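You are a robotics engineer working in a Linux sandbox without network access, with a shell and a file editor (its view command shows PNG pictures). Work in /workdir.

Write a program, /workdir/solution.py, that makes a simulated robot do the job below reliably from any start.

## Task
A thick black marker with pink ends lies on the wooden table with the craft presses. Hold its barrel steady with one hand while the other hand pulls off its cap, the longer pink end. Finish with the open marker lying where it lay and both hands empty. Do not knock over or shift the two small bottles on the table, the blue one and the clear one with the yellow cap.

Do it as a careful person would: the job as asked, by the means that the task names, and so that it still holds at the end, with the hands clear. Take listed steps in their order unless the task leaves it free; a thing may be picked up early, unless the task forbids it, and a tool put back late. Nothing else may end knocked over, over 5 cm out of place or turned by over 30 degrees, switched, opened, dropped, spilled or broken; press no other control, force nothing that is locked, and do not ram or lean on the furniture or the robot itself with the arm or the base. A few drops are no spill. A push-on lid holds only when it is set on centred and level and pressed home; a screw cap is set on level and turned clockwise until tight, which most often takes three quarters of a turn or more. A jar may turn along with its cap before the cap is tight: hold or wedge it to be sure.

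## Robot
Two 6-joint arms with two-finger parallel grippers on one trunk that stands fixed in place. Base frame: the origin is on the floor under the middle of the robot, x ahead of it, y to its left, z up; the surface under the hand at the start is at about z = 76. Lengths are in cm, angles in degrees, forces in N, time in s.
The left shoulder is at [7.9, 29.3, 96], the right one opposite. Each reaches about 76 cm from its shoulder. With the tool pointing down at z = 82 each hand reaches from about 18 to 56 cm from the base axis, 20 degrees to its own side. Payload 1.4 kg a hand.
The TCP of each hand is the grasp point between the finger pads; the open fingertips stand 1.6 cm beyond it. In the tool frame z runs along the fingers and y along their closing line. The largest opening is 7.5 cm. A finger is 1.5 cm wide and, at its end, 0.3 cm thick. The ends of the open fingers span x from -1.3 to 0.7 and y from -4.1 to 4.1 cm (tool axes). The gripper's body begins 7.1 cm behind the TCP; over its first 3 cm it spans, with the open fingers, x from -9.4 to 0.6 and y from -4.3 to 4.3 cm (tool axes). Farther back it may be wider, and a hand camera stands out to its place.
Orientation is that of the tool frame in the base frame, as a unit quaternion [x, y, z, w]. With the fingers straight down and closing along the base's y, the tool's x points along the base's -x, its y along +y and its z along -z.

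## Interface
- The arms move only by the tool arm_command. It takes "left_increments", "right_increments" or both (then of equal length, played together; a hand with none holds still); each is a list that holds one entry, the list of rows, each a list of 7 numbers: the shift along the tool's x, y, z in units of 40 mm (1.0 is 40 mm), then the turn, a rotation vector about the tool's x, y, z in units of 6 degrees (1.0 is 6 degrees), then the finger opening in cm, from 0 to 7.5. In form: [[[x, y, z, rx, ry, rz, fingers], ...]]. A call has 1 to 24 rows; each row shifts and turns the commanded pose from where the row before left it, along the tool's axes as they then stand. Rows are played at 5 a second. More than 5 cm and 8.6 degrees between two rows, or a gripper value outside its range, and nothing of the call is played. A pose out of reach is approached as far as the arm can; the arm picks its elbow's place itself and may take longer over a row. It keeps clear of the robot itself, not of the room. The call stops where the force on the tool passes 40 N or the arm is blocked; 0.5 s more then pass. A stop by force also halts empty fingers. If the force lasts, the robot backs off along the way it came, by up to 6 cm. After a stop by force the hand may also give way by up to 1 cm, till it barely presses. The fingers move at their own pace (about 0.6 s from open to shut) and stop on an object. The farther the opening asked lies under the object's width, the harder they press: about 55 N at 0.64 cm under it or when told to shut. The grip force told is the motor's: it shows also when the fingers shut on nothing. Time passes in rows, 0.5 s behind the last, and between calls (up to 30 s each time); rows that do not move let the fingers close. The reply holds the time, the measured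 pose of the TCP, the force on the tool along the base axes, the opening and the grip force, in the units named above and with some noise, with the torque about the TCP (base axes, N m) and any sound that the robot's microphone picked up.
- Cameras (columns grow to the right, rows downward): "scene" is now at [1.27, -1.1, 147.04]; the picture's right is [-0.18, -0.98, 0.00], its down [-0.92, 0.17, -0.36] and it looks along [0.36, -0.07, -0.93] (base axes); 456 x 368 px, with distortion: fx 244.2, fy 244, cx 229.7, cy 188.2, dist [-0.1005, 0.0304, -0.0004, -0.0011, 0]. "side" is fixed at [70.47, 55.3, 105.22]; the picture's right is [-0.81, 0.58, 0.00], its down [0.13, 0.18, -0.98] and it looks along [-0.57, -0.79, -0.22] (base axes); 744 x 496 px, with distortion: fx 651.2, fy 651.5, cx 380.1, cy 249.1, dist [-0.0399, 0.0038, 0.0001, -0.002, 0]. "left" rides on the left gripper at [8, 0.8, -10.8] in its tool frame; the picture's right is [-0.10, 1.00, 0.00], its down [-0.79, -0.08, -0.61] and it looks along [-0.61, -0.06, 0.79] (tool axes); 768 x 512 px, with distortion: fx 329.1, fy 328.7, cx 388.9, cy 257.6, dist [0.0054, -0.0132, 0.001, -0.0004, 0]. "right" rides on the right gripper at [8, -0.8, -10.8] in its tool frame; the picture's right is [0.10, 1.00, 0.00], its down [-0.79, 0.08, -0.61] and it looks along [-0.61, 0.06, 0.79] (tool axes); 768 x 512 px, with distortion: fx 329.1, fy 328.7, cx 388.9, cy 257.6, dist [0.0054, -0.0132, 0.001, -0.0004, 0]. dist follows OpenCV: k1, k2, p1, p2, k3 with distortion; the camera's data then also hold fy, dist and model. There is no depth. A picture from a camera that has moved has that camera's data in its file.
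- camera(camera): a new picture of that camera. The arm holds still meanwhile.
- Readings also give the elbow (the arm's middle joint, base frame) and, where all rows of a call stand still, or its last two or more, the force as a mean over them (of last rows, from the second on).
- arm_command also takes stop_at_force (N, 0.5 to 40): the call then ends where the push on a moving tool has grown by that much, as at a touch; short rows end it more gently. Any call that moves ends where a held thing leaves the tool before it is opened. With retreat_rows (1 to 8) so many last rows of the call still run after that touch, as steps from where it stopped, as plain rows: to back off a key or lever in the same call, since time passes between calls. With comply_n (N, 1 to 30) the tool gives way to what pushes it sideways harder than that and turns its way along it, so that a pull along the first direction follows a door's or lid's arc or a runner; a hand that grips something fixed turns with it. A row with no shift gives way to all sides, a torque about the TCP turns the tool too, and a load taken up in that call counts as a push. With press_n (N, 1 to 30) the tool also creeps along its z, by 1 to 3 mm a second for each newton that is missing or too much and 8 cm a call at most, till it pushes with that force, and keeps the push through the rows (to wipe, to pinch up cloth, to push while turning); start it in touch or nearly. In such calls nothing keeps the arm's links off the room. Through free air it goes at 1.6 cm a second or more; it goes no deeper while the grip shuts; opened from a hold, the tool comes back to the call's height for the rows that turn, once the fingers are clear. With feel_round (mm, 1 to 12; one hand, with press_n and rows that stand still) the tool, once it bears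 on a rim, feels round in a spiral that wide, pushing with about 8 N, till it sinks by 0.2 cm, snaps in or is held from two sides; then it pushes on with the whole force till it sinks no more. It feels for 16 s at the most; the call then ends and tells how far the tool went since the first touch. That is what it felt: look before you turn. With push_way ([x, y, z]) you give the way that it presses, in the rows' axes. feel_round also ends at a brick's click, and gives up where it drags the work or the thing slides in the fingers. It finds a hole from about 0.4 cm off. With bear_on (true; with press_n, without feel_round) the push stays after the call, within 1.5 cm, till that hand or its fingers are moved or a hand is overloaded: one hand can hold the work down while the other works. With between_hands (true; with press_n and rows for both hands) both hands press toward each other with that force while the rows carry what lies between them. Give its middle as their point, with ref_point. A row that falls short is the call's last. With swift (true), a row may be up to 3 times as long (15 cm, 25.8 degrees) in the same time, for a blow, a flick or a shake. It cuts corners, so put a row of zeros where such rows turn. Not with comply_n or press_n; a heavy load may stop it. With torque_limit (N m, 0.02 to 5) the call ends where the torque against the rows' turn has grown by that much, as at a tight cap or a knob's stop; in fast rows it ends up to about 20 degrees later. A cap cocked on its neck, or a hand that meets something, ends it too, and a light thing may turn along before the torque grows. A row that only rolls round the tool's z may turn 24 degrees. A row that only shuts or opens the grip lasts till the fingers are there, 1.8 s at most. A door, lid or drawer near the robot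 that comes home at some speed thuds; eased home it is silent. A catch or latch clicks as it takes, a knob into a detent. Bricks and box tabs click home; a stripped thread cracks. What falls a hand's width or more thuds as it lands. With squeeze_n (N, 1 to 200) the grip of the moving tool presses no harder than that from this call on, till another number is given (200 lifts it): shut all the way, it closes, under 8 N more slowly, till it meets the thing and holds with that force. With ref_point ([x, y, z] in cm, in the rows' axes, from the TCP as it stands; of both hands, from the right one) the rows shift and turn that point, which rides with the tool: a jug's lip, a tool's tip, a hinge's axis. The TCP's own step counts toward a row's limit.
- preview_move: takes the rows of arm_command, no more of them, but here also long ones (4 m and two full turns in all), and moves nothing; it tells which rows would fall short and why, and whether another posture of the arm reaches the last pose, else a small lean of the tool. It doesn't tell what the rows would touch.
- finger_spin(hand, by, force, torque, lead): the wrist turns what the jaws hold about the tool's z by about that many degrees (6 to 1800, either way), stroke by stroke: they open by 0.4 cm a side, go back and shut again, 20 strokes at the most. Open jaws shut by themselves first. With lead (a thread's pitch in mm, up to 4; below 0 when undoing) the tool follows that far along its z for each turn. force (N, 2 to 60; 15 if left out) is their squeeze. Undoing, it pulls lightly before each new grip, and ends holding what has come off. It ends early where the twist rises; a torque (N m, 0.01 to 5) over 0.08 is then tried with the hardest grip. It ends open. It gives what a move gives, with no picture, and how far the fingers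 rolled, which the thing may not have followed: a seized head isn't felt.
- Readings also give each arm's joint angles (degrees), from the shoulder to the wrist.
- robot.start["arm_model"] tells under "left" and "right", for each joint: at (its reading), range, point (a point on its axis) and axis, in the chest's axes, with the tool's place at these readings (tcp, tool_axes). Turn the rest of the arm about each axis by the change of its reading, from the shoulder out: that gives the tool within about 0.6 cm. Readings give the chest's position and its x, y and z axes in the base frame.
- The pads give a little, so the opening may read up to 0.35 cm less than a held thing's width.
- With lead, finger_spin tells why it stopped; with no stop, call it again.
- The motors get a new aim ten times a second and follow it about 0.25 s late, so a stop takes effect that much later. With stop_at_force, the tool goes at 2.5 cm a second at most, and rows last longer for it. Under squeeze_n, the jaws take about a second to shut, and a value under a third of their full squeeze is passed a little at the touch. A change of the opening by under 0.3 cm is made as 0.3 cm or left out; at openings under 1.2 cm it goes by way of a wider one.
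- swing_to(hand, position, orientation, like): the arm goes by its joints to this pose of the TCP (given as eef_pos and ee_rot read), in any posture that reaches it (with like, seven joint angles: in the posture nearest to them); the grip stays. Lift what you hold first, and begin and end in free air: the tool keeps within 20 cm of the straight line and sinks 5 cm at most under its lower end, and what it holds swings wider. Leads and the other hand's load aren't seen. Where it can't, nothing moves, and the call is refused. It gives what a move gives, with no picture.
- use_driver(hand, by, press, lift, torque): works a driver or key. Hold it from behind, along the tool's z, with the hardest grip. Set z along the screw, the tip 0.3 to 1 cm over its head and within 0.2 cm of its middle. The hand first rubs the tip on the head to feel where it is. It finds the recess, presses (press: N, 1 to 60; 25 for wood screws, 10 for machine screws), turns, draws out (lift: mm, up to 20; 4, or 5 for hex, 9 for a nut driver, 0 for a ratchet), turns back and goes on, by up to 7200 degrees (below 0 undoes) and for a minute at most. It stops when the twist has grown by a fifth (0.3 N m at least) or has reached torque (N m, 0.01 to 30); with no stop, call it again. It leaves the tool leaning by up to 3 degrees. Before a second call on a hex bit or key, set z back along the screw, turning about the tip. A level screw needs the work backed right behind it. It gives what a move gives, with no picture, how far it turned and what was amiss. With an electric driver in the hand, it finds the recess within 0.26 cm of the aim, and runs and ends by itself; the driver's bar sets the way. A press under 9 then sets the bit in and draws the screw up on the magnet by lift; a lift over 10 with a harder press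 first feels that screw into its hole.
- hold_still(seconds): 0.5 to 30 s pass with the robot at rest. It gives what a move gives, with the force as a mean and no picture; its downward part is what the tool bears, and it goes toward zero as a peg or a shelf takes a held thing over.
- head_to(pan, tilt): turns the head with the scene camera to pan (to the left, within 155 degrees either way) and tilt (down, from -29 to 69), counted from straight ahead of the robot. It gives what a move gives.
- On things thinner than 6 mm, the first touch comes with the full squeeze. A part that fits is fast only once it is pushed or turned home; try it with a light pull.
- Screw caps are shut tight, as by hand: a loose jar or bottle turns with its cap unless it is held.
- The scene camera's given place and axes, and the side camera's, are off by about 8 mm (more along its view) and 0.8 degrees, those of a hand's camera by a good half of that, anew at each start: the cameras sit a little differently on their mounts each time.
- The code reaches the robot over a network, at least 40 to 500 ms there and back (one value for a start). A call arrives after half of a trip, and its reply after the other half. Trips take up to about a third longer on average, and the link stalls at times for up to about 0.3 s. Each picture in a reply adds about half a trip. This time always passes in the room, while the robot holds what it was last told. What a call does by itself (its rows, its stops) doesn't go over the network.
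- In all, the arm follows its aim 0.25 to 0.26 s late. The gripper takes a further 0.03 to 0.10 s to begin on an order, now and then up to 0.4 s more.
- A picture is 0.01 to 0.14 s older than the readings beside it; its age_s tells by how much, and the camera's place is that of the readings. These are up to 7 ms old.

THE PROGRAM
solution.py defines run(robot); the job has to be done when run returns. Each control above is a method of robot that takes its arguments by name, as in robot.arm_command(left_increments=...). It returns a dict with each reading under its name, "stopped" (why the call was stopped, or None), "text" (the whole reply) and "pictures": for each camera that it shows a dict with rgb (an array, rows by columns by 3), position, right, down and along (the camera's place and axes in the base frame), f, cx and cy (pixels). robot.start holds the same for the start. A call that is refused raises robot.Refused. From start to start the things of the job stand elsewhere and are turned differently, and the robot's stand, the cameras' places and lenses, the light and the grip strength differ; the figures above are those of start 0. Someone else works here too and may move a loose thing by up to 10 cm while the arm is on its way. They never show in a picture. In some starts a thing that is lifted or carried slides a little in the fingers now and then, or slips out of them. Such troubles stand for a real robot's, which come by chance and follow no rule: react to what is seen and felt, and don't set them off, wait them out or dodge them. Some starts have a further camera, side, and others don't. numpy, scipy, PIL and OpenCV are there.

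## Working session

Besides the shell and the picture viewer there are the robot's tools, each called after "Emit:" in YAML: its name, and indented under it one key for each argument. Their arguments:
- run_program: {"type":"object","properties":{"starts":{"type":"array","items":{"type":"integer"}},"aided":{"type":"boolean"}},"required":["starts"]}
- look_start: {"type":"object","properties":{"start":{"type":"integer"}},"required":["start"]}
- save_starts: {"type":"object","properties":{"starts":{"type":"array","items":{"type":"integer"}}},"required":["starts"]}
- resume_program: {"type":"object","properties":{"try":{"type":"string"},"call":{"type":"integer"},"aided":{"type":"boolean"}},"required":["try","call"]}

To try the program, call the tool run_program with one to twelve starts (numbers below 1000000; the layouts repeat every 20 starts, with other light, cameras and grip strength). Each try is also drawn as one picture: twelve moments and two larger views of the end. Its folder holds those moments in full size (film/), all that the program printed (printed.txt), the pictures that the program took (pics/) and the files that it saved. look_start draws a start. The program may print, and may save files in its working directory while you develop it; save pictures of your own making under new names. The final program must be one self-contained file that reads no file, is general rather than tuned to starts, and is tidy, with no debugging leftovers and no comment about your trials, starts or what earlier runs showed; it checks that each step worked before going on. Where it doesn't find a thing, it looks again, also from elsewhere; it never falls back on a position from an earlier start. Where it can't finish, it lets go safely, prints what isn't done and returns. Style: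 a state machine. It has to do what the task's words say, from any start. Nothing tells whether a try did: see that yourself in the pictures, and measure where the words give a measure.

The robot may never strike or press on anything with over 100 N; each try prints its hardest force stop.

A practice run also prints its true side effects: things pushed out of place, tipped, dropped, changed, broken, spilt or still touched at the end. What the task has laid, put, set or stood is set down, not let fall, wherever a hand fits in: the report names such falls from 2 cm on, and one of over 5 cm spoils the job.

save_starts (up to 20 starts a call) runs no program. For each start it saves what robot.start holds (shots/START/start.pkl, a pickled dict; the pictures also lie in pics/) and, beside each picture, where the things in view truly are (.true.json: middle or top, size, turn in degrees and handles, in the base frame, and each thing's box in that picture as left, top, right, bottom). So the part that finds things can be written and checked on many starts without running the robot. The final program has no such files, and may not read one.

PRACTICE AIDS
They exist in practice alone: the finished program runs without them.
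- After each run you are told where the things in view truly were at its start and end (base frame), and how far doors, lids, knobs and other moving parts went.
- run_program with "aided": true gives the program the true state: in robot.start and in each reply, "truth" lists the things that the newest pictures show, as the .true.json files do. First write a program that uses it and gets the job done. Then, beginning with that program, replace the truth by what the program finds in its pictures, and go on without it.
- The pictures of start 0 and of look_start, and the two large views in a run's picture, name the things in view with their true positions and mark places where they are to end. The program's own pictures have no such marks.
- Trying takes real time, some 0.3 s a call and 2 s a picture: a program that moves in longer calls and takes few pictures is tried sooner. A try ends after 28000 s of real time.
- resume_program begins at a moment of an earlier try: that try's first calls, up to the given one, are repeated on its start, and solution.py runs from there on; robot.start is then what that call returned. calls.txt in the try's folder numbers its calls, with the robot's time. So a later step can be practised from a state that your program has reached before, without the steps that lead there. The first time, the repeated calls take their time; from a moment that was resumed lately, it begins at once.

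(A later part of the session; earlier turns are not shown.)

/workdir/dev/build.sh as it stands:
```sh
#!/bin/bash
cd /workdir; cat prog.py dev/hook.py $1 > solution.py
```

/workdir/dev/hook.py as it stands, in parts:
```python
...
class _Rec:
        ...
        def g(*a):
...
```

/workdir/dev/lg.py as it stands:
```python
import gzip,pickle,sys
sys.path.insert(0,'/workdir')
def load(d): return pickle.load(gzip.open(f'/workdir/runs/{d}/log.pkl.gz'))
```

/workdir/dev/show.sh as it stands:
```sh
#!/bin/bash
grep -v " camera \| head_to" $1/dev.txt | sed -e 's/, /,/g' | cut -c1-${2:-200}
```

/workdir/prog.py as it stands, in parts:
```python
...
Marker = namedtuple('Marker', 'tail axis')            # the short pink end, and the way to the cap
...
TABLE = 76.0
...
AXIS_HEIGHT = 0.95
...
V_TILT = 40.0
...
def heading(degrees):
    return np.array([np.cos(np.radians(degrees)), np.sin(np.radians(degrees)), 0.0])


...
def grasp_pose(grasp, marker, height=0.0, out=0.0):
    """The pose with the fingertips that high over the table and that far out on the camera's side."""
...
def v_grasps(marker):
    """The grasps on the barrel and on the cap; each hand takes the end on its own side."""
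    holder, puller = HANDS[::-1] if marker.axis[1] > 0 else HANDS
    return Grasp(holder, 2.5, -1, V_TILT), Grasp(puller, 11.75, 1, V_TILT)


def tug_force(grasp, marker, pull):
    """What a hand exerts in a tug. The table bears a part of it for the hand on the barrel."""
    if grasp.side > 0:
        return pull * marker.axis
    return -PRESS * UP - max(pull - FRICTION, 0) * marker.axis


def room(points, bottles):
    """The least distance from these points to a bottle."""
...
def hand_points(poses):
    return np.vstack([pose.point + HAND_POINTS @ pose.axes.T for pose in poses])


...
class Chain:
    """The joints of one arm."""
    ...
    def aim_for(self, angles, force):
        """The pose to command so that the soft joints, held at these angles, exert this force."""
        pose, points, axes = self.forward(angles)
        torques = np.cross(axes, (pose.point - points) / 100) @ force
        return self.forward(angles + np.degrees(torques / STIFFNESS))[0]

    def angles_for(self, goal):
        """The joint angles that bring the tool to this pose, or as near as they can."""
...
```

```bash
cd /workdir && dev/show.sh runs/015_start81 230 | sed -n '/^PULL/,/^SURVEY/p'; cat dev/summ.py; python3 dev/summ.py '01[2-5]*' | cut -c1-200
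```

```text
PULL
  55 preview right 10
  56 preview left_ 10
  57 t69.0 n9 L[27.84,7.78,77.98] F[1.4,-5.0,2.7] g1.93 R[29.0,-1.98,76.79] F[-1.1,-0.5,18.6] g1.78  art [28.2,1.9,77.0]/-180/90 cap[28.2,7.1,77.0]/-180/89
  58 t70.0 n2 L[27.83,7.78,77.98] F[1.3,-4.2,4.3] g1.93 R[28.94,-1.93,76.79] F[-3.7,-4.1,19.3] g1.78  art [28.2,2.0,77.0]/-180/90 cap[28.2,7.1,77.0]/-180/89
  59 t71.5 n4 L[27.79,7.83,77.98] F[-0.5,-4.9,0.6] g1.93 R[28.96,-1.93,76.77] F[-0.3,-0.1,17.0] g1.78  art [28.2,2.0,77.0]/-180/90 cap[28.2,7.1,77.0]/-180/89
  60 t72.9 n4 L[27.79,7.85,77.97] F[0.7,-4.7,1.6] g1.93 R[28.96,-1.9,76.76] F[-0.1,-1.3,15.6] g1.78  art [28.1,2.0,77.0]/-180/90 cap[28.1,7.2,77.0]/-180/89
  61 t74.6 n4 L[27.77,7.9,77.96] F[-0.7,-3.6,5.4] g1.93 R[28.93,-1.8,76.75] F[2.5,1.2,13.6] g1.78  art [28.1,2.1,77.0]/-180/90 cap[28.1,7.2,77.0]/-180/89
  62 t76.4 n6 L[27.67,7.96,78.02] F[1.1,-7.4,0.3] g1.93 R[28.86,-1.75,76.75] F[0.2,-2.7,16.8] g1.78  art [28.1,2.1,77.0]/-180/90 cap[28.1,7.3,77.0]/-179/89
  63 t78.2 n6 L[27.7,7.96,78.03] F[-0.2,-4.5,5.2] g1.93 R[28.83,-1.72,76.72] F[-1.6,-2.4,16.9] g1.78  art [28.1,2.2,77.0]/-180/90 cap[28.0,7.3,77.0]/-179/89
  64 t80.1 n6 L[27.87,9.48,77.92] F[-4.4,3.3,17.2] g1.91 R[28.86,-2.06,76.73] F[-3.6,-4.3,20.5] g1.76  heard: pop art [28.0,1.8,76.9]/-180/90 cap[28.3,9.1,77.0]/-177/90
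SET_DOWN
  65 t81.9 n6 L[27.94,11.03,78.16] F[5.5,-2.0,0.0] g1.91 r[28.88,-2.05,76.75] F[-2.1,-4.8,20.6] g1.76  art [28.0,1.8,76.9]/-180/90 cap[28.1,10.5,77.1]/179/94
  66 t84.5 n10 L[24.72,12.83,78.28] F[2.6,-0.9,-2.5] g1.89 R[28.93,-1.82,76.95] F[1.5,0.2,-1.8] g1.76  art [28.0,1.8,77.0]/-180/90 cap[24.9,12.3,77.2]/179/93
  67 t85.3 n1 L[24.76,12.63,78.4] F[0.6,2.4,0.3] g1.89 R[28.8,-2.15,77.06] F[1.3,0.5,0.3] g1.76  art [27.8,1.5,77.0]/180/91 cap[25.1,12.2,77.4]/179/94
  68 t86.7 n3 l[24.78,12.64,78.41] F[2.6,0.1,-1.1] g1.89 R[29.25,-1.67,77.01] F[0.5,0.3,3.0] g1.76  art [28.3,2.0,77.1]/-180/90 cap[25.1,12.2,77.4]/179/94
  69 t87.9 n3 l[24.78,12.63,78.41] F[2.0,-0.5,-0.5] g1.89 R[29.01,-1.86,76.92] F[0.7,0.0,-3.5] g1.76  art [28.1,1.8,76.9]/-180/90 cap[25.1,12.2,77.4]/179/94
  70 t89.3 n4 L[25.31,12.22,77.99] F[-2.7,5.2,16.1] g1.83 r[28.99,-1.87,76.91] F[0.1,0.8,-3.1] g1.76  art [28.0,1.8,76.9]/180/90 cap[25.7,11.8,77.0]/-180/90
  71 t90.5 n3 L[25.02,12.23,78.1] F[2.9,0.1,-2.5] g1.83 r[28.98,-1.87,76.92] F[-0.5,0.3,-3.6] g1.76  art [28.0,1.8,76.9]/-180/90 cap[25.3,11.8,77.1]/-180/90
  72 t92.0 n3 L[24.71,12.26,78.09] F[1.1,0.5,-0.4] g2.6 R[28.96,-1.85,76.94] F[0.7,0.1,-2.7] g2.56  art [28.1,1.8,76.9]/-180/90 cap[24.9,11.8,77.0]/-180/88
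  73 t93.4 n3 L[24.03,12.31,78.17] F[0.4,1.0,2.1] g4.2 R[28.57,-1.89,76.99] F[0.7,-0.1,-1.7] g4.16  art [28.1,1.8,76.9]/-180/90 cap[24.9,11.8,77.0]/-180/88
SURVEY
import sys,glob,os; sys.path.insert(0,'/workdir/dev')
from lg import *
import numpy as np
np.set_printoptions(precision=1,suppress=True,linewidth=200)
for d in sorted(sum([glob.glob('/workdir/runs/'+p) for p in sys.argv[1:]],[])):
    L=load(os.path.basename(d)); st=None; S={}
    for l in open(d+'/dev.txt'):
        w=l.split()
        if l[0]!=' ': st=w[0]; last=l
        elif w[0].isdigit(): S[int(w[0])]=st
    T=lambda i,n:next((t for t in L[i][2].get('truth',[]) if t['name']==n),None)
    C=lambda i,n:np.array(T(i,n)['centre']) if T(i,n) else np.full(3,np.nan)
    pull=[i for i in S if S[i]=='PULL']; sd=[i for i in S if S[i]=='SET_DOWN']
    if not pull or not sd: print(d,last);continue
    i0,i1=pull[0]-1,pull[-1]
    sp=lambda i:L[i][2]['left_eef_pos'][1]-L[i][2]['right_eef_pos'][1]
    drift=np.nanmax([np.linalg.norm((C(i,'art marker')-C(i0,'art marker'))[:2]) for i in range(i0,sd[-1]+1)])
    print(os.path.basename(d),'tugs',len(pull)-1,'spread before %.1f after %.1f'%(sp(i1-1)-sp(i0),sp(i1)-sp(i0)),L[i1][2].get('heard'),'gaps',L[i0][2]['left_finger_gap'],L[i1][2]['left_finger_gap'],L[i1][2]['right_finger_gap'],'drift %.1f'%drift,'capout',(C(i1,'marker cap')-C(i1,'art marker'))-[0,5.15,0],'drawn',C(sd[0],'marker cap')-C(sd[0],'art marker')-[0,5.15,0],'end',C(sd[-1],'marker cap')-C(i0,'marker cap'),T(sd[-1],'marker cap') and T(sd[-1],'marker cap')['yaw'],'rel z',C(sd[-3],'marker cap')[2],C(sd[-3],'art marker')[2])
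012_start42 tugs 6 spread before 0.6 after 2.5 pop gaps 1.94 1.94 1.8 drift 0.6 capout [0.3 1.9 0. ] drawn [0.4 3.4 0.1] end [-2.2  4.9 -0.1] -180.0 rel z 77.2 77.0
012_start47 tugs 5 spread before 0.6 after 3.1 pop gaps 2.0 2.0 1.85 drift 0.9 capout [0.2 2.7 0.1] drawn [-0.5  3.4  0.1] end [-3.7  4.6 -0.1] -179.0 rel z 77.1 77.0
012_start49 tugs 5 spread before 0.6 after 2.4 pop gaps 2.02 2.0 1.86 drift 0.5 capout [0.2 2.  0. ] drawn [0.3 3.7 0.1] end [-2.1  4.9  0. ] -179.0 rel z 77.1 77.0
012_start50 tugs 4 spread before 0.7 after 3.1 pop gaps 1.98 1.98 1.85 drift 0.5 capout [0.5 2.8 0. ] drawn [0.1 3.7 0. ] end [-2.4  5.  -0.1] -180.0 rel z 77.1 77.0
012_start51 tugs 4 spread before 0.6 after 2.5 pop gaps 2.0 2.0 1.84 drift 1.1 capout [0.3 2.  0. ] drawn [-0.1  3.2  0. ] end [-3.2  4.8 -0.1] 180.0 rel z 77.1 77.0
012_start54 tugs 5 spread before 0.7 after 2.0 pop gaps 1.98 1.95 1.82 drift 0.2 capout [0.3 1.5 0.1] drawn [0.1 3.6 0.1] end [-2.9  4.9 -0.1] -180.0 rel z 77.1 77.0
012_start56 tugs 6 spread before 0.7 after 2.8 pop gaps 1.99 1.99 1.83 drift 0.4 capout [0.3 2.6 0. ] drawn [0.1 3.8 0.1] end [-2.7  4.9  0. ] -179.0 rel z 77.1 77.0
012_start57 tugs 2 spread before 0.7 after 1.5 pop gaps 2.01 2.01 1.85 drift 1.0 capout [0.3 0.8 0. ] drawn [-0.4  3.2  0. ] end [-3.1  4.3  0. ] 180.0 rel z 77.1 77.0
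012_start58 tugs 6 spread before 0.7 after 2.8 pop gaps 2.02 2.0 1.86 drift 1.2 capout [0.4 2.5 0.1] drawn [-0.7  3.7  0.1] end [-3.6  4.8 -0.1] -180.0 rel z 77.1 77.0
012_start59 tugs 3 spread before 0.7 after 3.1 pop gaps 1.95 1.92 1.79 drift 0.6 capout [0.5 2.6 0. ] drawn [0.  3.2 0.1] end [-4.   4.6  0. ] 180.0 rel z 77.2 77.0
013_start60 tugs 5 spread before 0.6 after 1.7 pop gaps 1.78 1.76 1.74 drift 0.3 capout [0.1 1.2 0.1] drawn [0.  3.3 0.1] end [-2.6  4.9 -0.1] -179.0 rel z 77.1 77.0
013_start61 tugs 8 spread before 0.7 after 3.1 pop gaps 1.93 1.83 1.77 drift 0.4 capout [0.2 2.7 0.2] drawn [-0.3  4.   0.2] end [-3.6  4.7  0. ] 177.0 rel z 77.2 77.1
013_start63 tugs 7 spread before 0.6 after 3.0 pop gaps 1.83 1.83 1.71 drift 0.4 capout [-1.3  2.6  0.2] drawn [-1.8  3.5  0.2] end [-3.4  4.3 -0.1] -170.0 rel z 77.1 76.9
013_start66 tugs 4 spread before 0.6 after 2.4 pop gaps 1.91 1.89 1.74 drift 0.4 capout [0.3 1.8 0.1] drawn [0.  3.7 0.2] end [-3.7  5.  -0.1] 176.0 rel z 77.1 77.0
013_start70 tugs 8 spread before 0.7 after 4.5 pop gaps 1.92 1.86 1.73 drift 6.2 capout [-5.5  3.1  0.3] drawn [-5.7  3.7  2.8] end [ 0.8 -0.9 -0.1] -154.0 rel z 79.9 76.9
013_start72 tugs 5 spread before 0.6 after 1.4 pop gaps 1.94 1.94 1.81 drift 0.2 capout [-0.8  0.8  0.1] drawn [-1.4  3.8  0.2] end [-3.5  4.3  0. ] -172.0 rel z 77.1 77.0Traceback (most recent call last):
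  File "/workdir/dev/summ.py", line 6, in <module>
    L=load(os.path.basename(d)); st=None; S={}
  File "/workdir/dev/lg.py", line 3, in load
    def load(d): return pickle.load(gzip.open(f'/workdir/runs/{d}/log.pkl.gz'))
                                    ~~~~~~~~~^^^^^^^^^^^^^^^^^^^^^^^^^^^^^^^^^
    binary_file = GzipFile(filename, gz_mode, compresslevel)
    fileobj = self.myfileobj = builtins.open(filename, mode or 'rb')
                               ~~~~~~~~~~~~~^^^^^^^^^^^^^^^^^^^^^^^^
FileNotFoundError: [Errno 2] No such file or directory: '/workdir/runs/014_start3/log.pkl.gz'
```

```bash
cd /workdir && ls runs | tr '\n' ' '; echo; cat > dev/pops.py <<'EOF'
import sys,glob,os,re
for d in sorted(sum([glob.glob('/workdir/runs/'+p) for p in sys.argv[1:]],[])):
    if not os.path.exists(d+'/dev.txt'): continue
    st=None;n=[];last=None
    for l in open(d+'/dev.txt'):
        w=l.split()
        if l[0]!=' ':
            st=w[0]
            if st=='PULL': n.append(-1)
        elif st=='PULL' and w[0].isdigit() and w[1][0]=='t': n[-1]+=1; last=l
    s=int(d.split('start')[1])
    m=last and re.findall(r'\[([-\d.]+), ([-\d.]+), [-\d.]+\] F\S+ \S+ \S+ g([\d.]+)',last)
    print(os.path.basename(d),'lay',s%20,'tugs',n,[13+2*k for k in n],m and [(x[0],x[2]) for x in m], 'pop' if last and 'pop' in last else '')
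EOF
python3 dev/pops.py '01*'; diff <(grep -n "TUG\|range(1[0-9], " dev/prog_v1.py) <(grep -n "TUG\|range(1[0-9], " dev/prog_v3.py)
```

```text
002_start0 003_start0 004_start0 004_start3 004_start9 005_start3 006_start3 007_start3 008_start3 009_start1 009_start10 009_start2 009_start4 009_start5 009_start6 009_start7 009_start8 010_start0 010_start1 011_start21 011_start24 011_start26 011_start32 011_start33 011_start35 012_start42 012_start47 012_start49 012_start50 012_start51 012_start54 012_start56 012_start57 012_start58 012_start59 013_start60 013_start61 013_start63 013_start66 013_start70 013_start72 014_start3 015_start72 015_start81 015_start84 
010_start0 lay 0 tugs [3] [19] [('32.2', '1.97'), ('32.3', '1.87')] pop
010_start1 lay 1 tugs [6] [25] [('28.72', '1.74'), ('29.68', '1.79')] pop
011_start21 lay 1 tugs [4] [21] [('28.13', '1.91'), ('29.2', '1.78')] pop
011_start24 lay 4 tugs [1] [15] [('33.03', '1.98'), ('32.58', '1.83')] pop
011_start26 lay 6 tugs [4] [21] [('32.94', '1.85'), ('32.89', '1.77')] pop
011_start32 lay 12 tugs [4] [21] [('31.43', '1.82'), ('31.15', '1.72')] pop
011_start33 lay 13 tugs [5] [23] [('37.69', '1.99'), ('37.15', '1.86')] pop
011_start35 lay 15 tugs [6] [25] [('37.92', '2.0'), ('37.41', '1.86')] pop
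012_start42 lay 2 tugs [6] [25] [('32.68', '1.94'), ('31.94', '1.8')] pop
012_start47 lay 7 tugs [5] [23] [('33.66', '2.0'), ('33.04', '1.85')] pop
012_start49 lay 9 tugs [5] [23] [('33.02', '2.0'), ('32.07', '1.86')] pop
012_start50 lay 10 tugs [4] [21] [('38.34', '1.98'), ('37.74', '1.85')] pop
012_start51 lay 11 tugs [4] [21] [('33.57', '2.0'), ('33.25', '1.84')] pop
012_start54 lay 14 tugs [5] [23] [('33.3', '1.95'), ('32.3', '1.82')] pop
012_start56 lay 16 tugs [6] [25] [('33.38', '1.99'), ('32.24', '1.83')] pop
012_start57 lay 17 tugs [2] [17] [('33.8', '2.01'), ('33.33', '1.85')] pop
012_start58 lay 18 tugs [6] [25] [('34.11', '2.0'), ('33.82', '1.86')] pop
012_start59 lay 19 tugs [3] [19] [('39.02', '1.92'), ('38.38', '1.79')] pop
013_start60 lay 0 tugs [5] [23] [('26.36', '1.76'), ('26.68', '1.74')] pop
013_start61 lay 1 tugs [8] [29] [('26.76', '1.83'), ('27.96', '1.77')] pop
013_start63 lay 3 tugs [7] [27] [('32.73', '1.83'), ('34.76', '1.71')] pop
013_start66 lay 6 tugs [4] [21] [('32.16', '1.89'), ('31.82', '1.74')] pop
013_start70 lay 10 tugs [8] [29] [('25.83', '1.86'), ('33.49', '1.73')] pop
013_start72 lay 12 tugs [5] [23] [('26.26', '1.94'), ('27.65', '1.81')] pop
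015_start72 lay 12 tugs [5] [23] [('30.44', '1.94'), ('30.25', '1.81')] pop
015_start81 lay 1 tugs [7] [27] [('27.87', '1.91'), ('28.86', '1.76')] pop
015_start84 lay 4 tugs [5] [23] [('32.86', '2.0'), ('32.11', '1.82')] pop
2,5c2,5
< 149:PLAN_X, PLAN_Y = np.arange(16, 56, CELL), np.arange(-56, 56, CELL)   # the table in front of the robot
< 608:        spring = TUG_ROUNDS[self.tug_round][1]
< 750:        tugs = iter(TUG_ROUNDS[self.tug_round][0])
< 755:                self.tug_round = min(self.tug_round + 1, len(TUG_ROUNDS) - 1)
---
> 153:PLAN_X, PLAN_Y = np.arange(16, 56, CELL), np.arange(-56, 56, CELL)   # the table in front of the robot
> 605:        spring = TUG_ROUNDS[self.tug_round][1]
> 743:        tugs = iter(TUG_ROUNDS[self.tug_round][0])
> 748:                self.tug_round = min(self.tug_round + 1, len(TUG_ROUNDS) - 1)
```

```bash
cd /workdir && ls shots | tr '\n' ' '; ls shots/0 shots/0/pics; cat > dev/u6.py <<'EOF'
import sys,pickle,json,glob; sys.path.insert(0,'/workdir')
from prog import *
np.set_printoptions(precision=1,suppress=True,linewidth=200)
for s in range(20):
    try: st=pickle.load(open(f'/workdir/shots/{s}/start.pkl','rb'))
    except Exception as e: print(s,e);continue
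    T={}
    for f in glob.glob(f'/workdir/shots/{s}/pics/*.true.json'):
        j=json.load(open(f)); j=j if isinstance(j,list) else j.get('things',j)
        for t in j: T[t['name']]=t
    if s==0: print(list(T))
    c=np.array(T['art marker']['centre']); m=Marker(np.array([c[0],c[1]-5.85,TABLE+AXIS_HEIGHT]),heading(90))
    b={('yellow' if 'yellow' in k or 'clear' in k else 'blue'):np.array(t['centre'][:2]) for k,t in T.items() if 'bottle' in k and 'cap' not in k and 'lid' not in k}
    hold,pull=v_grasps(m); out=[]
    for spring in (6,7,8,9,11):
        p1=[grasp_pose(hold,m,out=o) for o in (0,spring/3)]
        p2=[grasp_pose(pull._replace(tilt=V_TILT-2.2*o),m,out=o) for o in np.linspace(0,spring,5)]
        out.append('%.1f/%.1f'%(room(hand_points(p1),b),room(hand_points(p2),b)))
    print(s,c[:2],{k:v-c[:2] for k,v in b.items()},*out)
    if s in(0,3):
        for g in (hold,pull):
            ch=Chain(st,g.hand);p=grasp_pose(g,m);a=ch.angles_for(p)
            for F in (9,15,29,37,45):
                q=ch.aim_for(a,tug_force(g,m,F)); print('   ',g.hand,F,q.point-p.point,Rotation.from_matrix(q.axes@p.axes.T).as_rotvec(degrees=True))
EOF
python3 dev/u6.py
```

```text
0 1 10 11 12 13 14 15 16 17 18 19 2 3 4 5 6 7 8 9 shots/0:
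pics
start.pkl

shots/0/pics:
000_left.json
000_left.png
000_left.true.json
000_right.json
000_right.png
000_right.true.json
000_scene.json
000_scene.png
000_scene.true.json
000_side.json
000_side.png
000_side.true.json
['art marker', 'ink refill bottle', 'sample bottle', 'lid', 'marker cap', 'gift tag', 'stamp card', 'mushroom postcard', 'carded strawberry bag', 'cat postcard', 'red ink pad', 'carded bear bag', 'thank you stamp']
0 [33.   1.1] {'blue': array([ 6. , 18.9])} 14.7/0.0 14.7/0.0 14.7/0.0 14.7/0.0 14.7/0.0
    right 9 [-4.2 -4.9 -4.4] [-12.    8.4  -1.6]
    right 15 [-5.3 -7.4 -5.1] [-17.5  10.8  -3.3]
    right 29 [ -8.7 -14.5  -5.8] [-32.9  17.4  -6.5]
    right 37 [-10.9 -18.3  -5.3] [-41.7  21.3  -7.3]
    right 45 [-13.1 -21.9  -4.2] [-50.3  25.3  -7.1]
    left 9 [-1.4  4.  -1.9] [9.1 3.8 3.8]
    left 15 [-2.6  6.7 -2.8] [15.2  6.4  5.9]
    left 29 [-6.  13.  -3.8] [29.5 12.6  9.2]
    left 37 [-8.1 16.4 -3.7] [37.7 16.2 10. ]
    left 45 [-10.3  19.7  -3. ] [45.8 19.9 10.1]
1 [33.   1.1] {'blue': array([ 6. , 18.9])} 14.7/0.0 14.7/0.0 14.7/0.0 14.7/0.0 14.7/0.0
2 [33.   1.1] {'blue': array([ 6. , 18.9])} 14.7/0.0 14.7/0.0 14.7/0.0 14.7/0.0 14.7/0.0
3 [38.   1.1] {'blue': array([ 6. , 18.9])} 14.7/0.0 14.7/0.0 14.7/0.0 14.7/0.0 14.7/0.0
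    right 9 [-4.5 -4.6 -4.9] [-11.6   9.   -1.5]
    right 15 [-5.3 -7.1 -5.6] [-16.8  11.2  -3.4]
    right 29 [ -8.3 -14.   -6.4] [-31.3  17.5  -7. ]
    right 37 [-10.2 -17.7  -6.1] [-39.6  21.2  -8. ]
    right 45 [-12.2 -21.3  -5.3] [-47.7  25.1  -8.2]
    left 9 [-1.1  4.1 -1.8] [8.7 3.4 4. ]
    left 15 [-2.   6.8 -2.7] [14.6  5.8  6.3]
    left 29 [-4.9 13.1 -3.8] [28.3 11.6 10. ]
    left 37 [-6.8 16.6 -3.8] [36.1 15.  11.2]
    left 45 [-8.8 19.8 -3.3] [43.8 18.6 11.7]
4 [33.   1.1] {'blue': array([ 6. , 18.9])} 14.7/0.0 14.7/0.0 14.7/0.0 14.7/0.0 14.7/0.0
5 [38.  -3.9] {'blue': array([ 6. , 18.9])} 14.7/0.0 14.7/0.0 14.7/0.0 14.7/0.0 14.7/0.0
6 [33.   1.1] {'blue': array([ 6. , 18.9])} 14.7/0.0 14.7/0.0 14.7/0.0 14.7/0.0 14.7/0.0
7 [33.   1.1] {'blue': array([ 6. , 18.9])} 14.7/0.0 14.7/0.0 14.7/0.0 14.7/0.0 14.7/0.0
8 [33.   1.1] {'blue': array([ 6. , 18.9])} 14.7/0.0 14.7/0.0 14.7/0.0 14.7/0.0 14.7/0.0
9 [33.   1.1] {'blue': array([ 6. , 18.9])} 14.7/0.0 14.7/0.0 14.7/0.0 14.7/0.0 14.7/0.0
10 [38.   1.1] {'blue': array([ 6. , 18.9])} 14.7/0.0 14.7/0.0 14.7/0.0 14.7/0.0 14.7/0.0
11 [33.   1.1] {'blue': array([ 6. , 18.9])} 14.7/0.0 14.7/0.0 14.7/0.0 14.7/0.0 14.7/0.0
12 [33.   6.1] {'blue': array([ 6. , 18.9])} 14.7/0.0 14.7/0.0 14.7/0.0 14.7/0.0 14.7/0.0
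13 [38.  -3.9] {'blue': array([ 6. , 18.9])} 14.7/0.0 14.7/0.0 14.7/0.0 14.7/0.0 14.7/0.0
14 [33.   1.1] {'blue': array([ 6. , 18.9])} 14.7/0.0 14.7/0.0 14.7/0.0 14.7/0.0 14.7/0.0
15 [38.   1.1] {'blue': array([ 6. , 18.9])} 14.7/0.0 14.7/0.0 14.7/0.0 14.7/0.0 14.7/0.0
16 [33.   1.1] {'blue': array([ 6. , 18.9])} 14.7/0.0 14.7/0.0 14.7/0.0 14.7/0.0 14.7/0.0
17 [33.   1.1] {'blue': array([ 6. , 18.9])} 14.7/0.0 14.7/0.0 14.7/0.0 14.7/0.0 14.7/0.0
18 [33.   6.1] {'blue': array([ 6. , 18.9])} 14.7/0.0 14.7/0.0 14.7/0.0 14.7/0.0 14.7/0.0
19 [38.   1.1] {'blue': array([ 6. , 18.9])} 14.7/0.0 14.7/0.0 14.7/0.0 14.7/0.0 14.7/0.0
```

```bash
cd /workdir && sed -i "s/b={('yellow' if 'yellow' in k or 'clear' in k else 'blue')/b={('yellow' if 'sample' in k else 'blue')/; s/if s in(0,3):/if 0:/" dev/u6.py && python3 dev/u6.py | tail -20 | sed 's/array//g'
```

```text
0 [33.   1.1] {'blue': ([ -1.5, -41. ]), 'yellow': ([ 6. , 18.9])} 15.9/1.7 15.9/1.1 15.6/0.6 15.3/0.0 14.6/0.0
1 [33.   1.1] {'blue': ([  3.2, -22.6]), 'yellow': ([ 6. , 18.9])} 0.0/1.7 0.0/1.1 0.0/0.6 0.0/0.0 0.0/0.0
2 [33.   1.1] {'blue': ([  3.4, -27.5]), 'yellow': ([ 6. , 18.9])} 2.9/1.7 2.6/1.1 2.2/0.6 1.9/0.0 1.3/0.0
3 [38.   1.1] {'blue': ([  7.7, -42.5]), 'yellow': ([ 6. , 18.9])} 15.9/1.7 15.9/1.1 15.9/0.6 15.9/0.0 15.9/0.0
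4 [33.   1.1] {'blue': ([  0.3, -26.1]), 'yellow': ([ 6. , 18.9])} 1.4/1.7 1.0/1.1 0.7/0.6 0.4/0.0 0.0/0.0
5 [38.  -3.9] {'blue': ([  4.7, -28.1]), 'yellow': ([ 6. , 18.9])} 3.8/1.7 3.5/1.1 3.2/0.6 2.9/0.0 2.3/0.0
6 [33.   1.1] {'blue': ([  6.9, -17.4]), 'yellow': ([ 6. , 18.9])} 1.9/1.7 1.9/1.1 1.9/0.6 1.9/0.0 1.5/0.0
7 [33.   1.1] {'blue': ([ -1.1, -32.8]), 'yellow': ([ 6. , 18.9])} 8.1/1.7 7.7/1.1 7.4/0.6 7.1/0.0 6.4/0.0
8 [33.   1.1] {'blue': ([ 10., -35.]), 'yellow': ([ 6. , 18.9])} 12.4/1.7 12.1/1.1 11.8/0.6 11.5/0.0 11.0/0.0
9 [33.   1.1] {'blue': ([  4.6, -43.7]), 'yellow': ([ 6. , 18.9])} 15.9/1.7 15.9/1.1 15.9/0.6 15.9/0.0 15.9/0.0
10 [38.   1.1] {'blue': ([ -7.3, -26.3]), 'yellow': ([ 6. , 18.9])} 3.9/1.7 3.7/1.1 3.5/0.6 3.3/0.0 2.9/0.0
11 [33.   1.1] {'blue': ([ -1.5, -38.1]), 'yellow': ([ 6. , 18.9])} 13.4/1.7 13.0/1.1 12.7/0.6 12.4/0.0 11.7/0.0
12 [33.   6.1] {'blue': ([  3.7, -25.2]), 'yellow': ([ 6. , 18.9])} 0.8/1.7 0.5/1.1 0.2/0.6 0.0/0.0 0.0/0.0
13 [38.  -3.9] {'blue': ([  6.6, -26.3]), 'yellow': ([ 6. , 18.9])} 3.4/1.7 3.1/1.1 2.9/0.6 2.7/0.0 2.3/0.0
14 [33.   1.1] {'blue': ([  3.9, -40.3]), 'yellow': ([ 6. , 18.9])} 15.6/1.7 15.3/1.1 15.0/0.6 14.6/0.0 14.0/0.0
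15 [38.   1.1] {'blue': ([  8.9, -22.6]), 'yellow': ([ 6. , 18.9])} 3.9/1.7 3.9/1.1 3.9/0.6 3.9/0.0 3.9/0.0
16 [33.   1.1] {'blue': ([  6.2, -29. ]), 'yellow': ([ 6. , 18.9])} 5.3/1.7 5.0/1.1 4.7/0.6 4.4/0.0 3.9/0.0
17 [33.   1.1] {'blue': ([ 11.3, -25.3]), 'yellow': ([ 6. , 18.9])} 6.9/1.7 6.7/1.1 6.6/0.6 6.6/0.0 6.4/0.0
18 [33.   6.1] {'blue': ([  7.3, -24.6]), 'yellow': ([ 6. , 18.9])} 2.9/1.7 2.8/1.1 2.6/0.6 2.5/0.0 2.3/0.0
19 [38.   1.1] {'blue': ([  6.8, -37.2]), 'yellow': ([ 6. , 18.9])} 13.1/1.7 12.8/1.1 12.5/0.6 12.2/0.0 11.5/0.0
```

```bash
cd /workdir && ls dev; ls runs/009_start2; for d in 005_start3 006_start3 007_start3 008_start3; do echo == $d; grep -n -i -B6 -A1 "pop" runs/$d/printed.txt | cut -c1-220 | head -12; done
```

```text
am3.py
base.py
build.sh
collect.py
data.py
exp_common.py
exp_resume.py
hook.py
kin.py
lg.py
mont.py
moved.py
pops.py
prog_v1.py
prog_v2.py
prog_v3.py
show.sh
summ.py
t1.py
t2.py
t3.py
t4.py
t5.py
t6.py
t7.py
t8.py
t9.py
tw_move.py
u1.py
u2.py
u3.py
u4.py
u5.py
u6.py
vis.py
calls.txt
dev.txt
film
film.png
log.pkl.gz
pics
printed.txt
solution.py
== 005_start3
== 006_start3
== 007_start3
== 008_start3
```

```bash
cd /workdir && for d in 004_start0 004_start3 004_start9 005_start3 006_start3 007_start3 008_start3 009_start2; do echo == $d $(ls runs/$d | tr '\n' ' '); grep -h -i -B2 "pop" runs/$d/dev.txt runs/$d/calls.txt 2>/dev/null | cut -c1-200 | head -4; done; sed -n 1,200p dev/exp_resume.py | head -70
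```

```text
== 004_start0 calls.txt film film.png log.pkl pics printed.txt solution.py
== 004_start3 calls.txt film film.png log.pkl pics printed.txt solution.py
== 004_start9 calls.txt film film.png log.pkl pics printed.txt solution.py
== 005_start3 calls.txt dev.txt film film.png log.pkl pics printed.txt solution.py
== 006_start3 calls.txt dev.txt film film.png pics printed.txt solution.py
== 007_start3 calls.txt dev.txt film film.png pics printed.txt solution.py
== 008_start3 calls.txt dev.txt film film.png printed.txt solution.py
tug 2 {'right': [0, -11, -14], 'left': [0, 18, 0]} l p [38.05  7.17 78.5 ] F [-0.9, -6.2, 1.3] r p [37.81 -2.65 78.1 ] F [-2.5, 1.3, 11.9] [([37.9, 1.2, 77.0], 179.0, 90), ([38.0, 6.3, 77.0], 179.0, 8
tug 2 {'right': [0, -14, -14], 'left': [0, 21, 0]} l p [38.06  7.21 78.51] F [2.5, -8.9, -0.1] r p [37.78 -2.65 78.09] F [0.5, 4.0, 12.7] [([37.9, 1.2, 77.0], 179.0, 90), ([38.0, 6.3, 77.0], 179.0, 89
tug 2 {'right': [0, -17, -14], 'left': [0, 24, 0]} l p [37.94 10.96 78.1 ] F [-0.6, 4.3, 5.1] r p [37.5  -3.85 77.72] F [0.7, 0.9, 14.0] [([37.6, -0.1, 76.9], 179.0, 90), ([38.0, 10.5, 77.1], -175.0, 
after t 31.7  ['heard: pop']
== 009_start2 calls.txt dev.txt film film.png log.pkl.gz pics printed.txt solution.py
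import sys
class Y(X):
    def __init__(s,robot):
        s.robot=robot;s.r=robot.start;s.log=[];s.gap={'left':0,'right':0}
        s.kin={h:Kin(AM,h) for h in s.gap};s.rebase()
    def rebase(s):
        s.q0={h:s.q(h) for h in s.gap};s.frm={h:s.kin[h].fk(s.q0[h])[:2] for h in s.gap}
    def load(s,W,n):
        tg={h:s.kin[h].loaded(s.q0[h],np.array(W[h],float)) for h in W}
        s.go(tg,n,dict(s.frm));s.frm.update(tg);r=s.r
        print(W,*[f"{h[0]} p {pose(r,h)[0]} F {r[h+'_ft_force']} lag {np.linalg.norm(s.frm[h][0]-pose(r,h)[0]):.1f} {np.degrees(Rot.from_matrix(s.frm[h][1]@pose(r,h)[1].T).magnitude()):.0f}" for h in s.gap],[t[1:] for t in s.truth(r)],r['stopped'] or '',r.get('heard',''))
        if r['stopped']: s.rebase()
```

```bash
cd /workdir && cp prog.py dev/prog_v4.py && cat > dev/tw_dwell.py <<'EOF'

def _tweak(job,rec):
    mv=job.arms.move
    def move(*st,**k):
        if k.get('step')==4.9: st=(st[0],st[0],st[0],st[1])
        return mv(*st,**k)
    job.arms.move=move
EOF
dev/build.sh dev/tw_dwell.py
```

```text
(no output)
```

Emit:
run_program:
  starts: [81,42]
  aided: true

```text
start 81: the program ran to its end; ended at 134 s after 97 calls; force stops 0; side effects: none; picture: runs/016_start81/film.png
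truly, at the start (base frame, cm): art marker middle [33.0, 1.1, 77.0], turned 180.0 degrees; ink refill bottle middle [36.2, -21.5, 82.4], turned 93.0 degrees; sample bottle middle [39.0, 20.0, 80.1], turned 180.0 degrees; lid middle [36.2, -21.5, 88.3], turned 93.0 degrees; lid middle [39.0, 20.0, 83.8], turned 180.0 degrees; marker cap middle [33.0, 6.2, 77.0], turned 180.0 degrees; carded strawberry bag middle [55.0, -19.5, 76.2], turned -91.0 degrees; cat postcard middle [55.0, -5.0, 76.0], turned 179.0 degrees; carded bear bag middle [55.0, -32.0, 76.2], turned -92.0 degrees; mushroom postcard middle [55.0, 7.5, 76.0], turned -180.0 degrees; gift tag middle [52.0, 21.0, 76.0], turned -94.0 degrees; stamp card middle [52.0, 33.0, 76.0], turned -89.0 degrees; heart badge middle [50.5, -46.5, 76.3], turned 161.0 degrees; gift tag middle [63.0, 21.0, 76.0], turned -85.0 degrees; fish badge middle [59.0, -46.5, 76.3], turned 155.0 degrees
truly, at the end (base frame, cm): art marker middle [32.9, 1.0, 76.9], turned -179.0 degrees; ink refill bottle middle [36.2, -21.5, 82.4], turned 93.0 degrees; sample bottle middle [39.0, 20.0, 80.1], turned 180.0 degrees; heart badge middle [50.5, -46.5, 76.3], turned 161.0 degrees; red ink pad middle [51.0, 48.0, 76.7], turned -90.0 degrees; mushroom badge middle [50.5, -55.0, 76.3], turned 151.0 degrees; lid middle [36.2, -21.5, 88.3], turned 93.0 degrees; lid middle [39.0, 20.0, 83.8], turned 180.0 degrees; finished work tray middle [35.0, -77.0, 77.7], turned -90.0 degrees; stamp card middle [52.0, 33.0, 76.0], turned -89.0 degrees; fish badge middle [59.0, -46.5, 76.3], turned 155.0 degrees; cat badge middle [59.0, -55.0, 76.3], turned -166.0 degrees; pencil middle [58.0, 59.0, 76.3], turned 178.0 degrees; thank you stamp middle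 [62.0, 48.0, 79.7], turned -90.0 degrees; pencil middle [58.0, 62.6, 76.3], turned -178.0 degrees; carded bear bag middle [55.0, -32.0, 76.2], turned -92.0 degrees
Done: the cap is off and the open marker lies where it lay.

start 42: the program ran to its end; ended at 72 s after 50 calls; force stops 0; side effects: none; picture: runs/016_start42/film.png
truly, at the start (base frame, cm): art marker middle [33.0, 1.1, 77.0], turned 180.0 degrees; ink refill bottle middle [36.4, -26.4, 82.4], turned 101.0 degrees; sample bottle middle [39.0, 20.0, 80.1], turned 180.0 degrees; lid middle [39.0, 20.0, 83.8], turned 180.0 degrees; lid middle [36.4, -26.4, 88.3], turned 101.0 degrees; marker cap middle [33.0, 6.2, 77.0], turned 180.0 degrees; gift tag middle [52.0, 21.0, 76.0], turned -94.0 degrees; mushroom postcard middle [55.0, 7.5, 76.0], turned -180.0 degrees; carded strawberry bag middle [55.0, -19.5, 76.2], turned -91.0 degrees; cat postcard middle [55.0, -5.0, 76.0], turned 179.0 degrees; stamp card middle [52.0, 33.0, 76.0], turned -89.0 degrees; carded bear bag middle [55.0, -32.0, 76.2], turned -92.0 degrees; gift tag middle [63.0, 21.0, 76.0], turned -85.0 degrees; stamp card middle [63.0, 33.0, 76.0], turned -93.0 degrees; heart badge middle [50.5, -46.5, 76.3], turned 161.0 degrees; red ink pad middle [51.0, 48.0, 76.7], turned -90.0 degrees
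truly, at the end (base frame, cm): art marker middle [32.9, 1.5, 76.9], turned -179.0 degrees; ink refill bottle middle [36.4, -26.4, 82.4], turned 101.0 degrees; sample bottle middle [39.0, 20.0, 80.1], turned 180.0 degrees; lid middle [36.4, -26.4, 88.3], turned 101.0 degrees; heart badge middle [50.5, -46.5, 76.3], turned 161.0 degrees; red ink pad middle [51.0, 48.0, 76.7], turned -90.0 degrees; mushroom badge middle [50.5, -55.0, 76.3], turned 151.0 degrees; lid middle [39.0, 20.0, 83.8], turned 180.0 degrees; stamp card middle [52.0, 33.0, 76.0], turned -89.0 degrees; cloud sticker pack middle [31.0, 76.6, 76.9], turned -90.0 degrees; fish badge middle [59.0, -46.5, 76.3], turned 155.0 degrees; finished work tray middle [35.0, -77.0, 77.7], turned -90.0 degrees; cat badge middle [59.0, -55.0, 76.3], turned -166.0 degrees; pencil middle [58.0, 59.0, 76.3], turned 178.0 degrees; thank you stamp middle [62.0, 48.0, 79.7], turned -90.0 degrees; carded bear bag middle [55.0, -32.0, 76.2], turned -92.0 degrees
Done: the cap is off and the open marker lies where it lay.
```

```bash
cd /workdir && for s in 81 42; do dev/show.sh runs/016_start$s 230 | sed -n '/^PULL/,/^SET_DOWN/p'; done
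```

```text
PULL
  55 preview right 10
  56 preview left_ 10
  57 t69.1 n10 L[27.5,7.97,78.0] F[1.1,-4.4,4.7] g1.89 R[28.6,-1.84,76.71] F[-2.2,-3.6,21.4] g1.78  art [27.8,2.1,77.0]/180/90 cap[27.8,7.2,77.0]/180/90
  58 t70.5 n4 L[27.48,8.02,77.99] F[-1.2,-4.5,3.3] g1.89 R[28.59,-1.8,76.7] F[-0.7,-3.4,17.6] g1.78  art [27.8,2.1,77.0]/180/90 cap[27.8,7.3,77.0]/180/90
  59 t72.4 n6 L[27.44,8.02,77.98] F[-2.2,-1.5,3.6] g1.89 R[28.58,-1.81,76.68] F[-0.8,-3.7,16.7] g1.78  art [27.8,2.2,77.0]/180/90 cap[27.8,7.3,77.0]/-180/90
  60 t74.2 n6 L[27.47,8.02,78.01] F[1.1,-6.1,4.2] g1.89 R[28.67,-1.85,76.69] F[0.1,-0.1,17.2] g1.78  art [27.8,2.2,77.0]/180/90 cap[27.8,7.3,77.0]/-180/90
  61 t76.3 n6 L[27.45,8.03,78.0] F[1.1,-3.3,7.9] g1.89 R[28.61,-1.8,76.69] F[0.3,-1.5,18.9] g1.78  art [27.8,2.2,77.0]/-180/90 cap[27.8,7.3,77.0]/-180/90
  62 t78.5 n8 L[27.41,9.49,77.97] F[-3.2,3.9,12.1] g1.74 R[28.62,-1.8,76.69] F[0.1,-2.1,18.8] g1.76  heard: pop art [27.8,2.1,77.0]/180/90 cap[27.9,9.2,77.2]/-176/92
SET_DOWN
PULL
  29 preview right 10
  30 preview left_ 10
  31 t37.1 n10 L[32.11,7.59,77.69] F[3.1,-6.1,2.6] g2.0 R[31.86,-2.8,77.42] F[0.4,-0.5,17.9] g1.86  art [32.2,1.2,77.0]/-180/90 cap[32.2,6.3,77.0]/-180/90
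  32 t38.7 n4 L[32.08,7.64,77.67] F[-1.1,-7.5,4.5] g2.0 R[31.77,-2.77,77.42] F[1.0,-0.9,14.7] g1.86  art [32.2,1.2,77.0]/-180/90 cap[32.2,6.3,77.1]/-180/90
  33 t40.6 n6 L[32.04,7.64,77.7] F[-2.9,-4.6,1.8] g2.0 R[31.8,-2.82,77.4] F[-0.8,-0.2,15.3] g1.86  art [32.2,1.2,77.0]/180/90 cap[32.2,6.3,77.1]/-180/90
  34 t42.6 n6 L[32.09,7.64,77.71] F[-1.9,-6.5,2.8] g2.0 R[31.88,-2.88,77.41] F[-1.6,0.6,15.8] g1.86  art [32.2,1.2,77.0]/180/90 cap[32.2,6.3,77.1]/-180/90
  35 t44.5 n6 L[32.07,7.67,77.69] F[-4.2,-5.1,4.3] g2.0 R[31.87,-2.77,77.41] F[-2.1,-3.1,17.8] g1.86  art [32.2,1.2,77.0]/180/90 cap[32.2,6.3,77.1]/-180/89
  36 t46.4 n6 L[32.16,7.71,77.68] F[-4.2,-6.2,4.2] g2.0 R[31.94,-2.77,77.43] F[-0.4,-1.1,15.7] g1.86  art [32.3,1.2,77.0]/180/90 cap[32.3,6.4,77.0]/180/90
  37 t48.7 n8 L[32.52,9.55,77.67] F[-2.4,2.8,12.9] g2.0 R[31.83,-3.09,77.4] F[0.5,1.3,14.1] g1.86  heard: pop art [32.4,0.9,77.0]/179/90 cap[32.8,8.6,77.0]/-176/87
SET_DOWN
```

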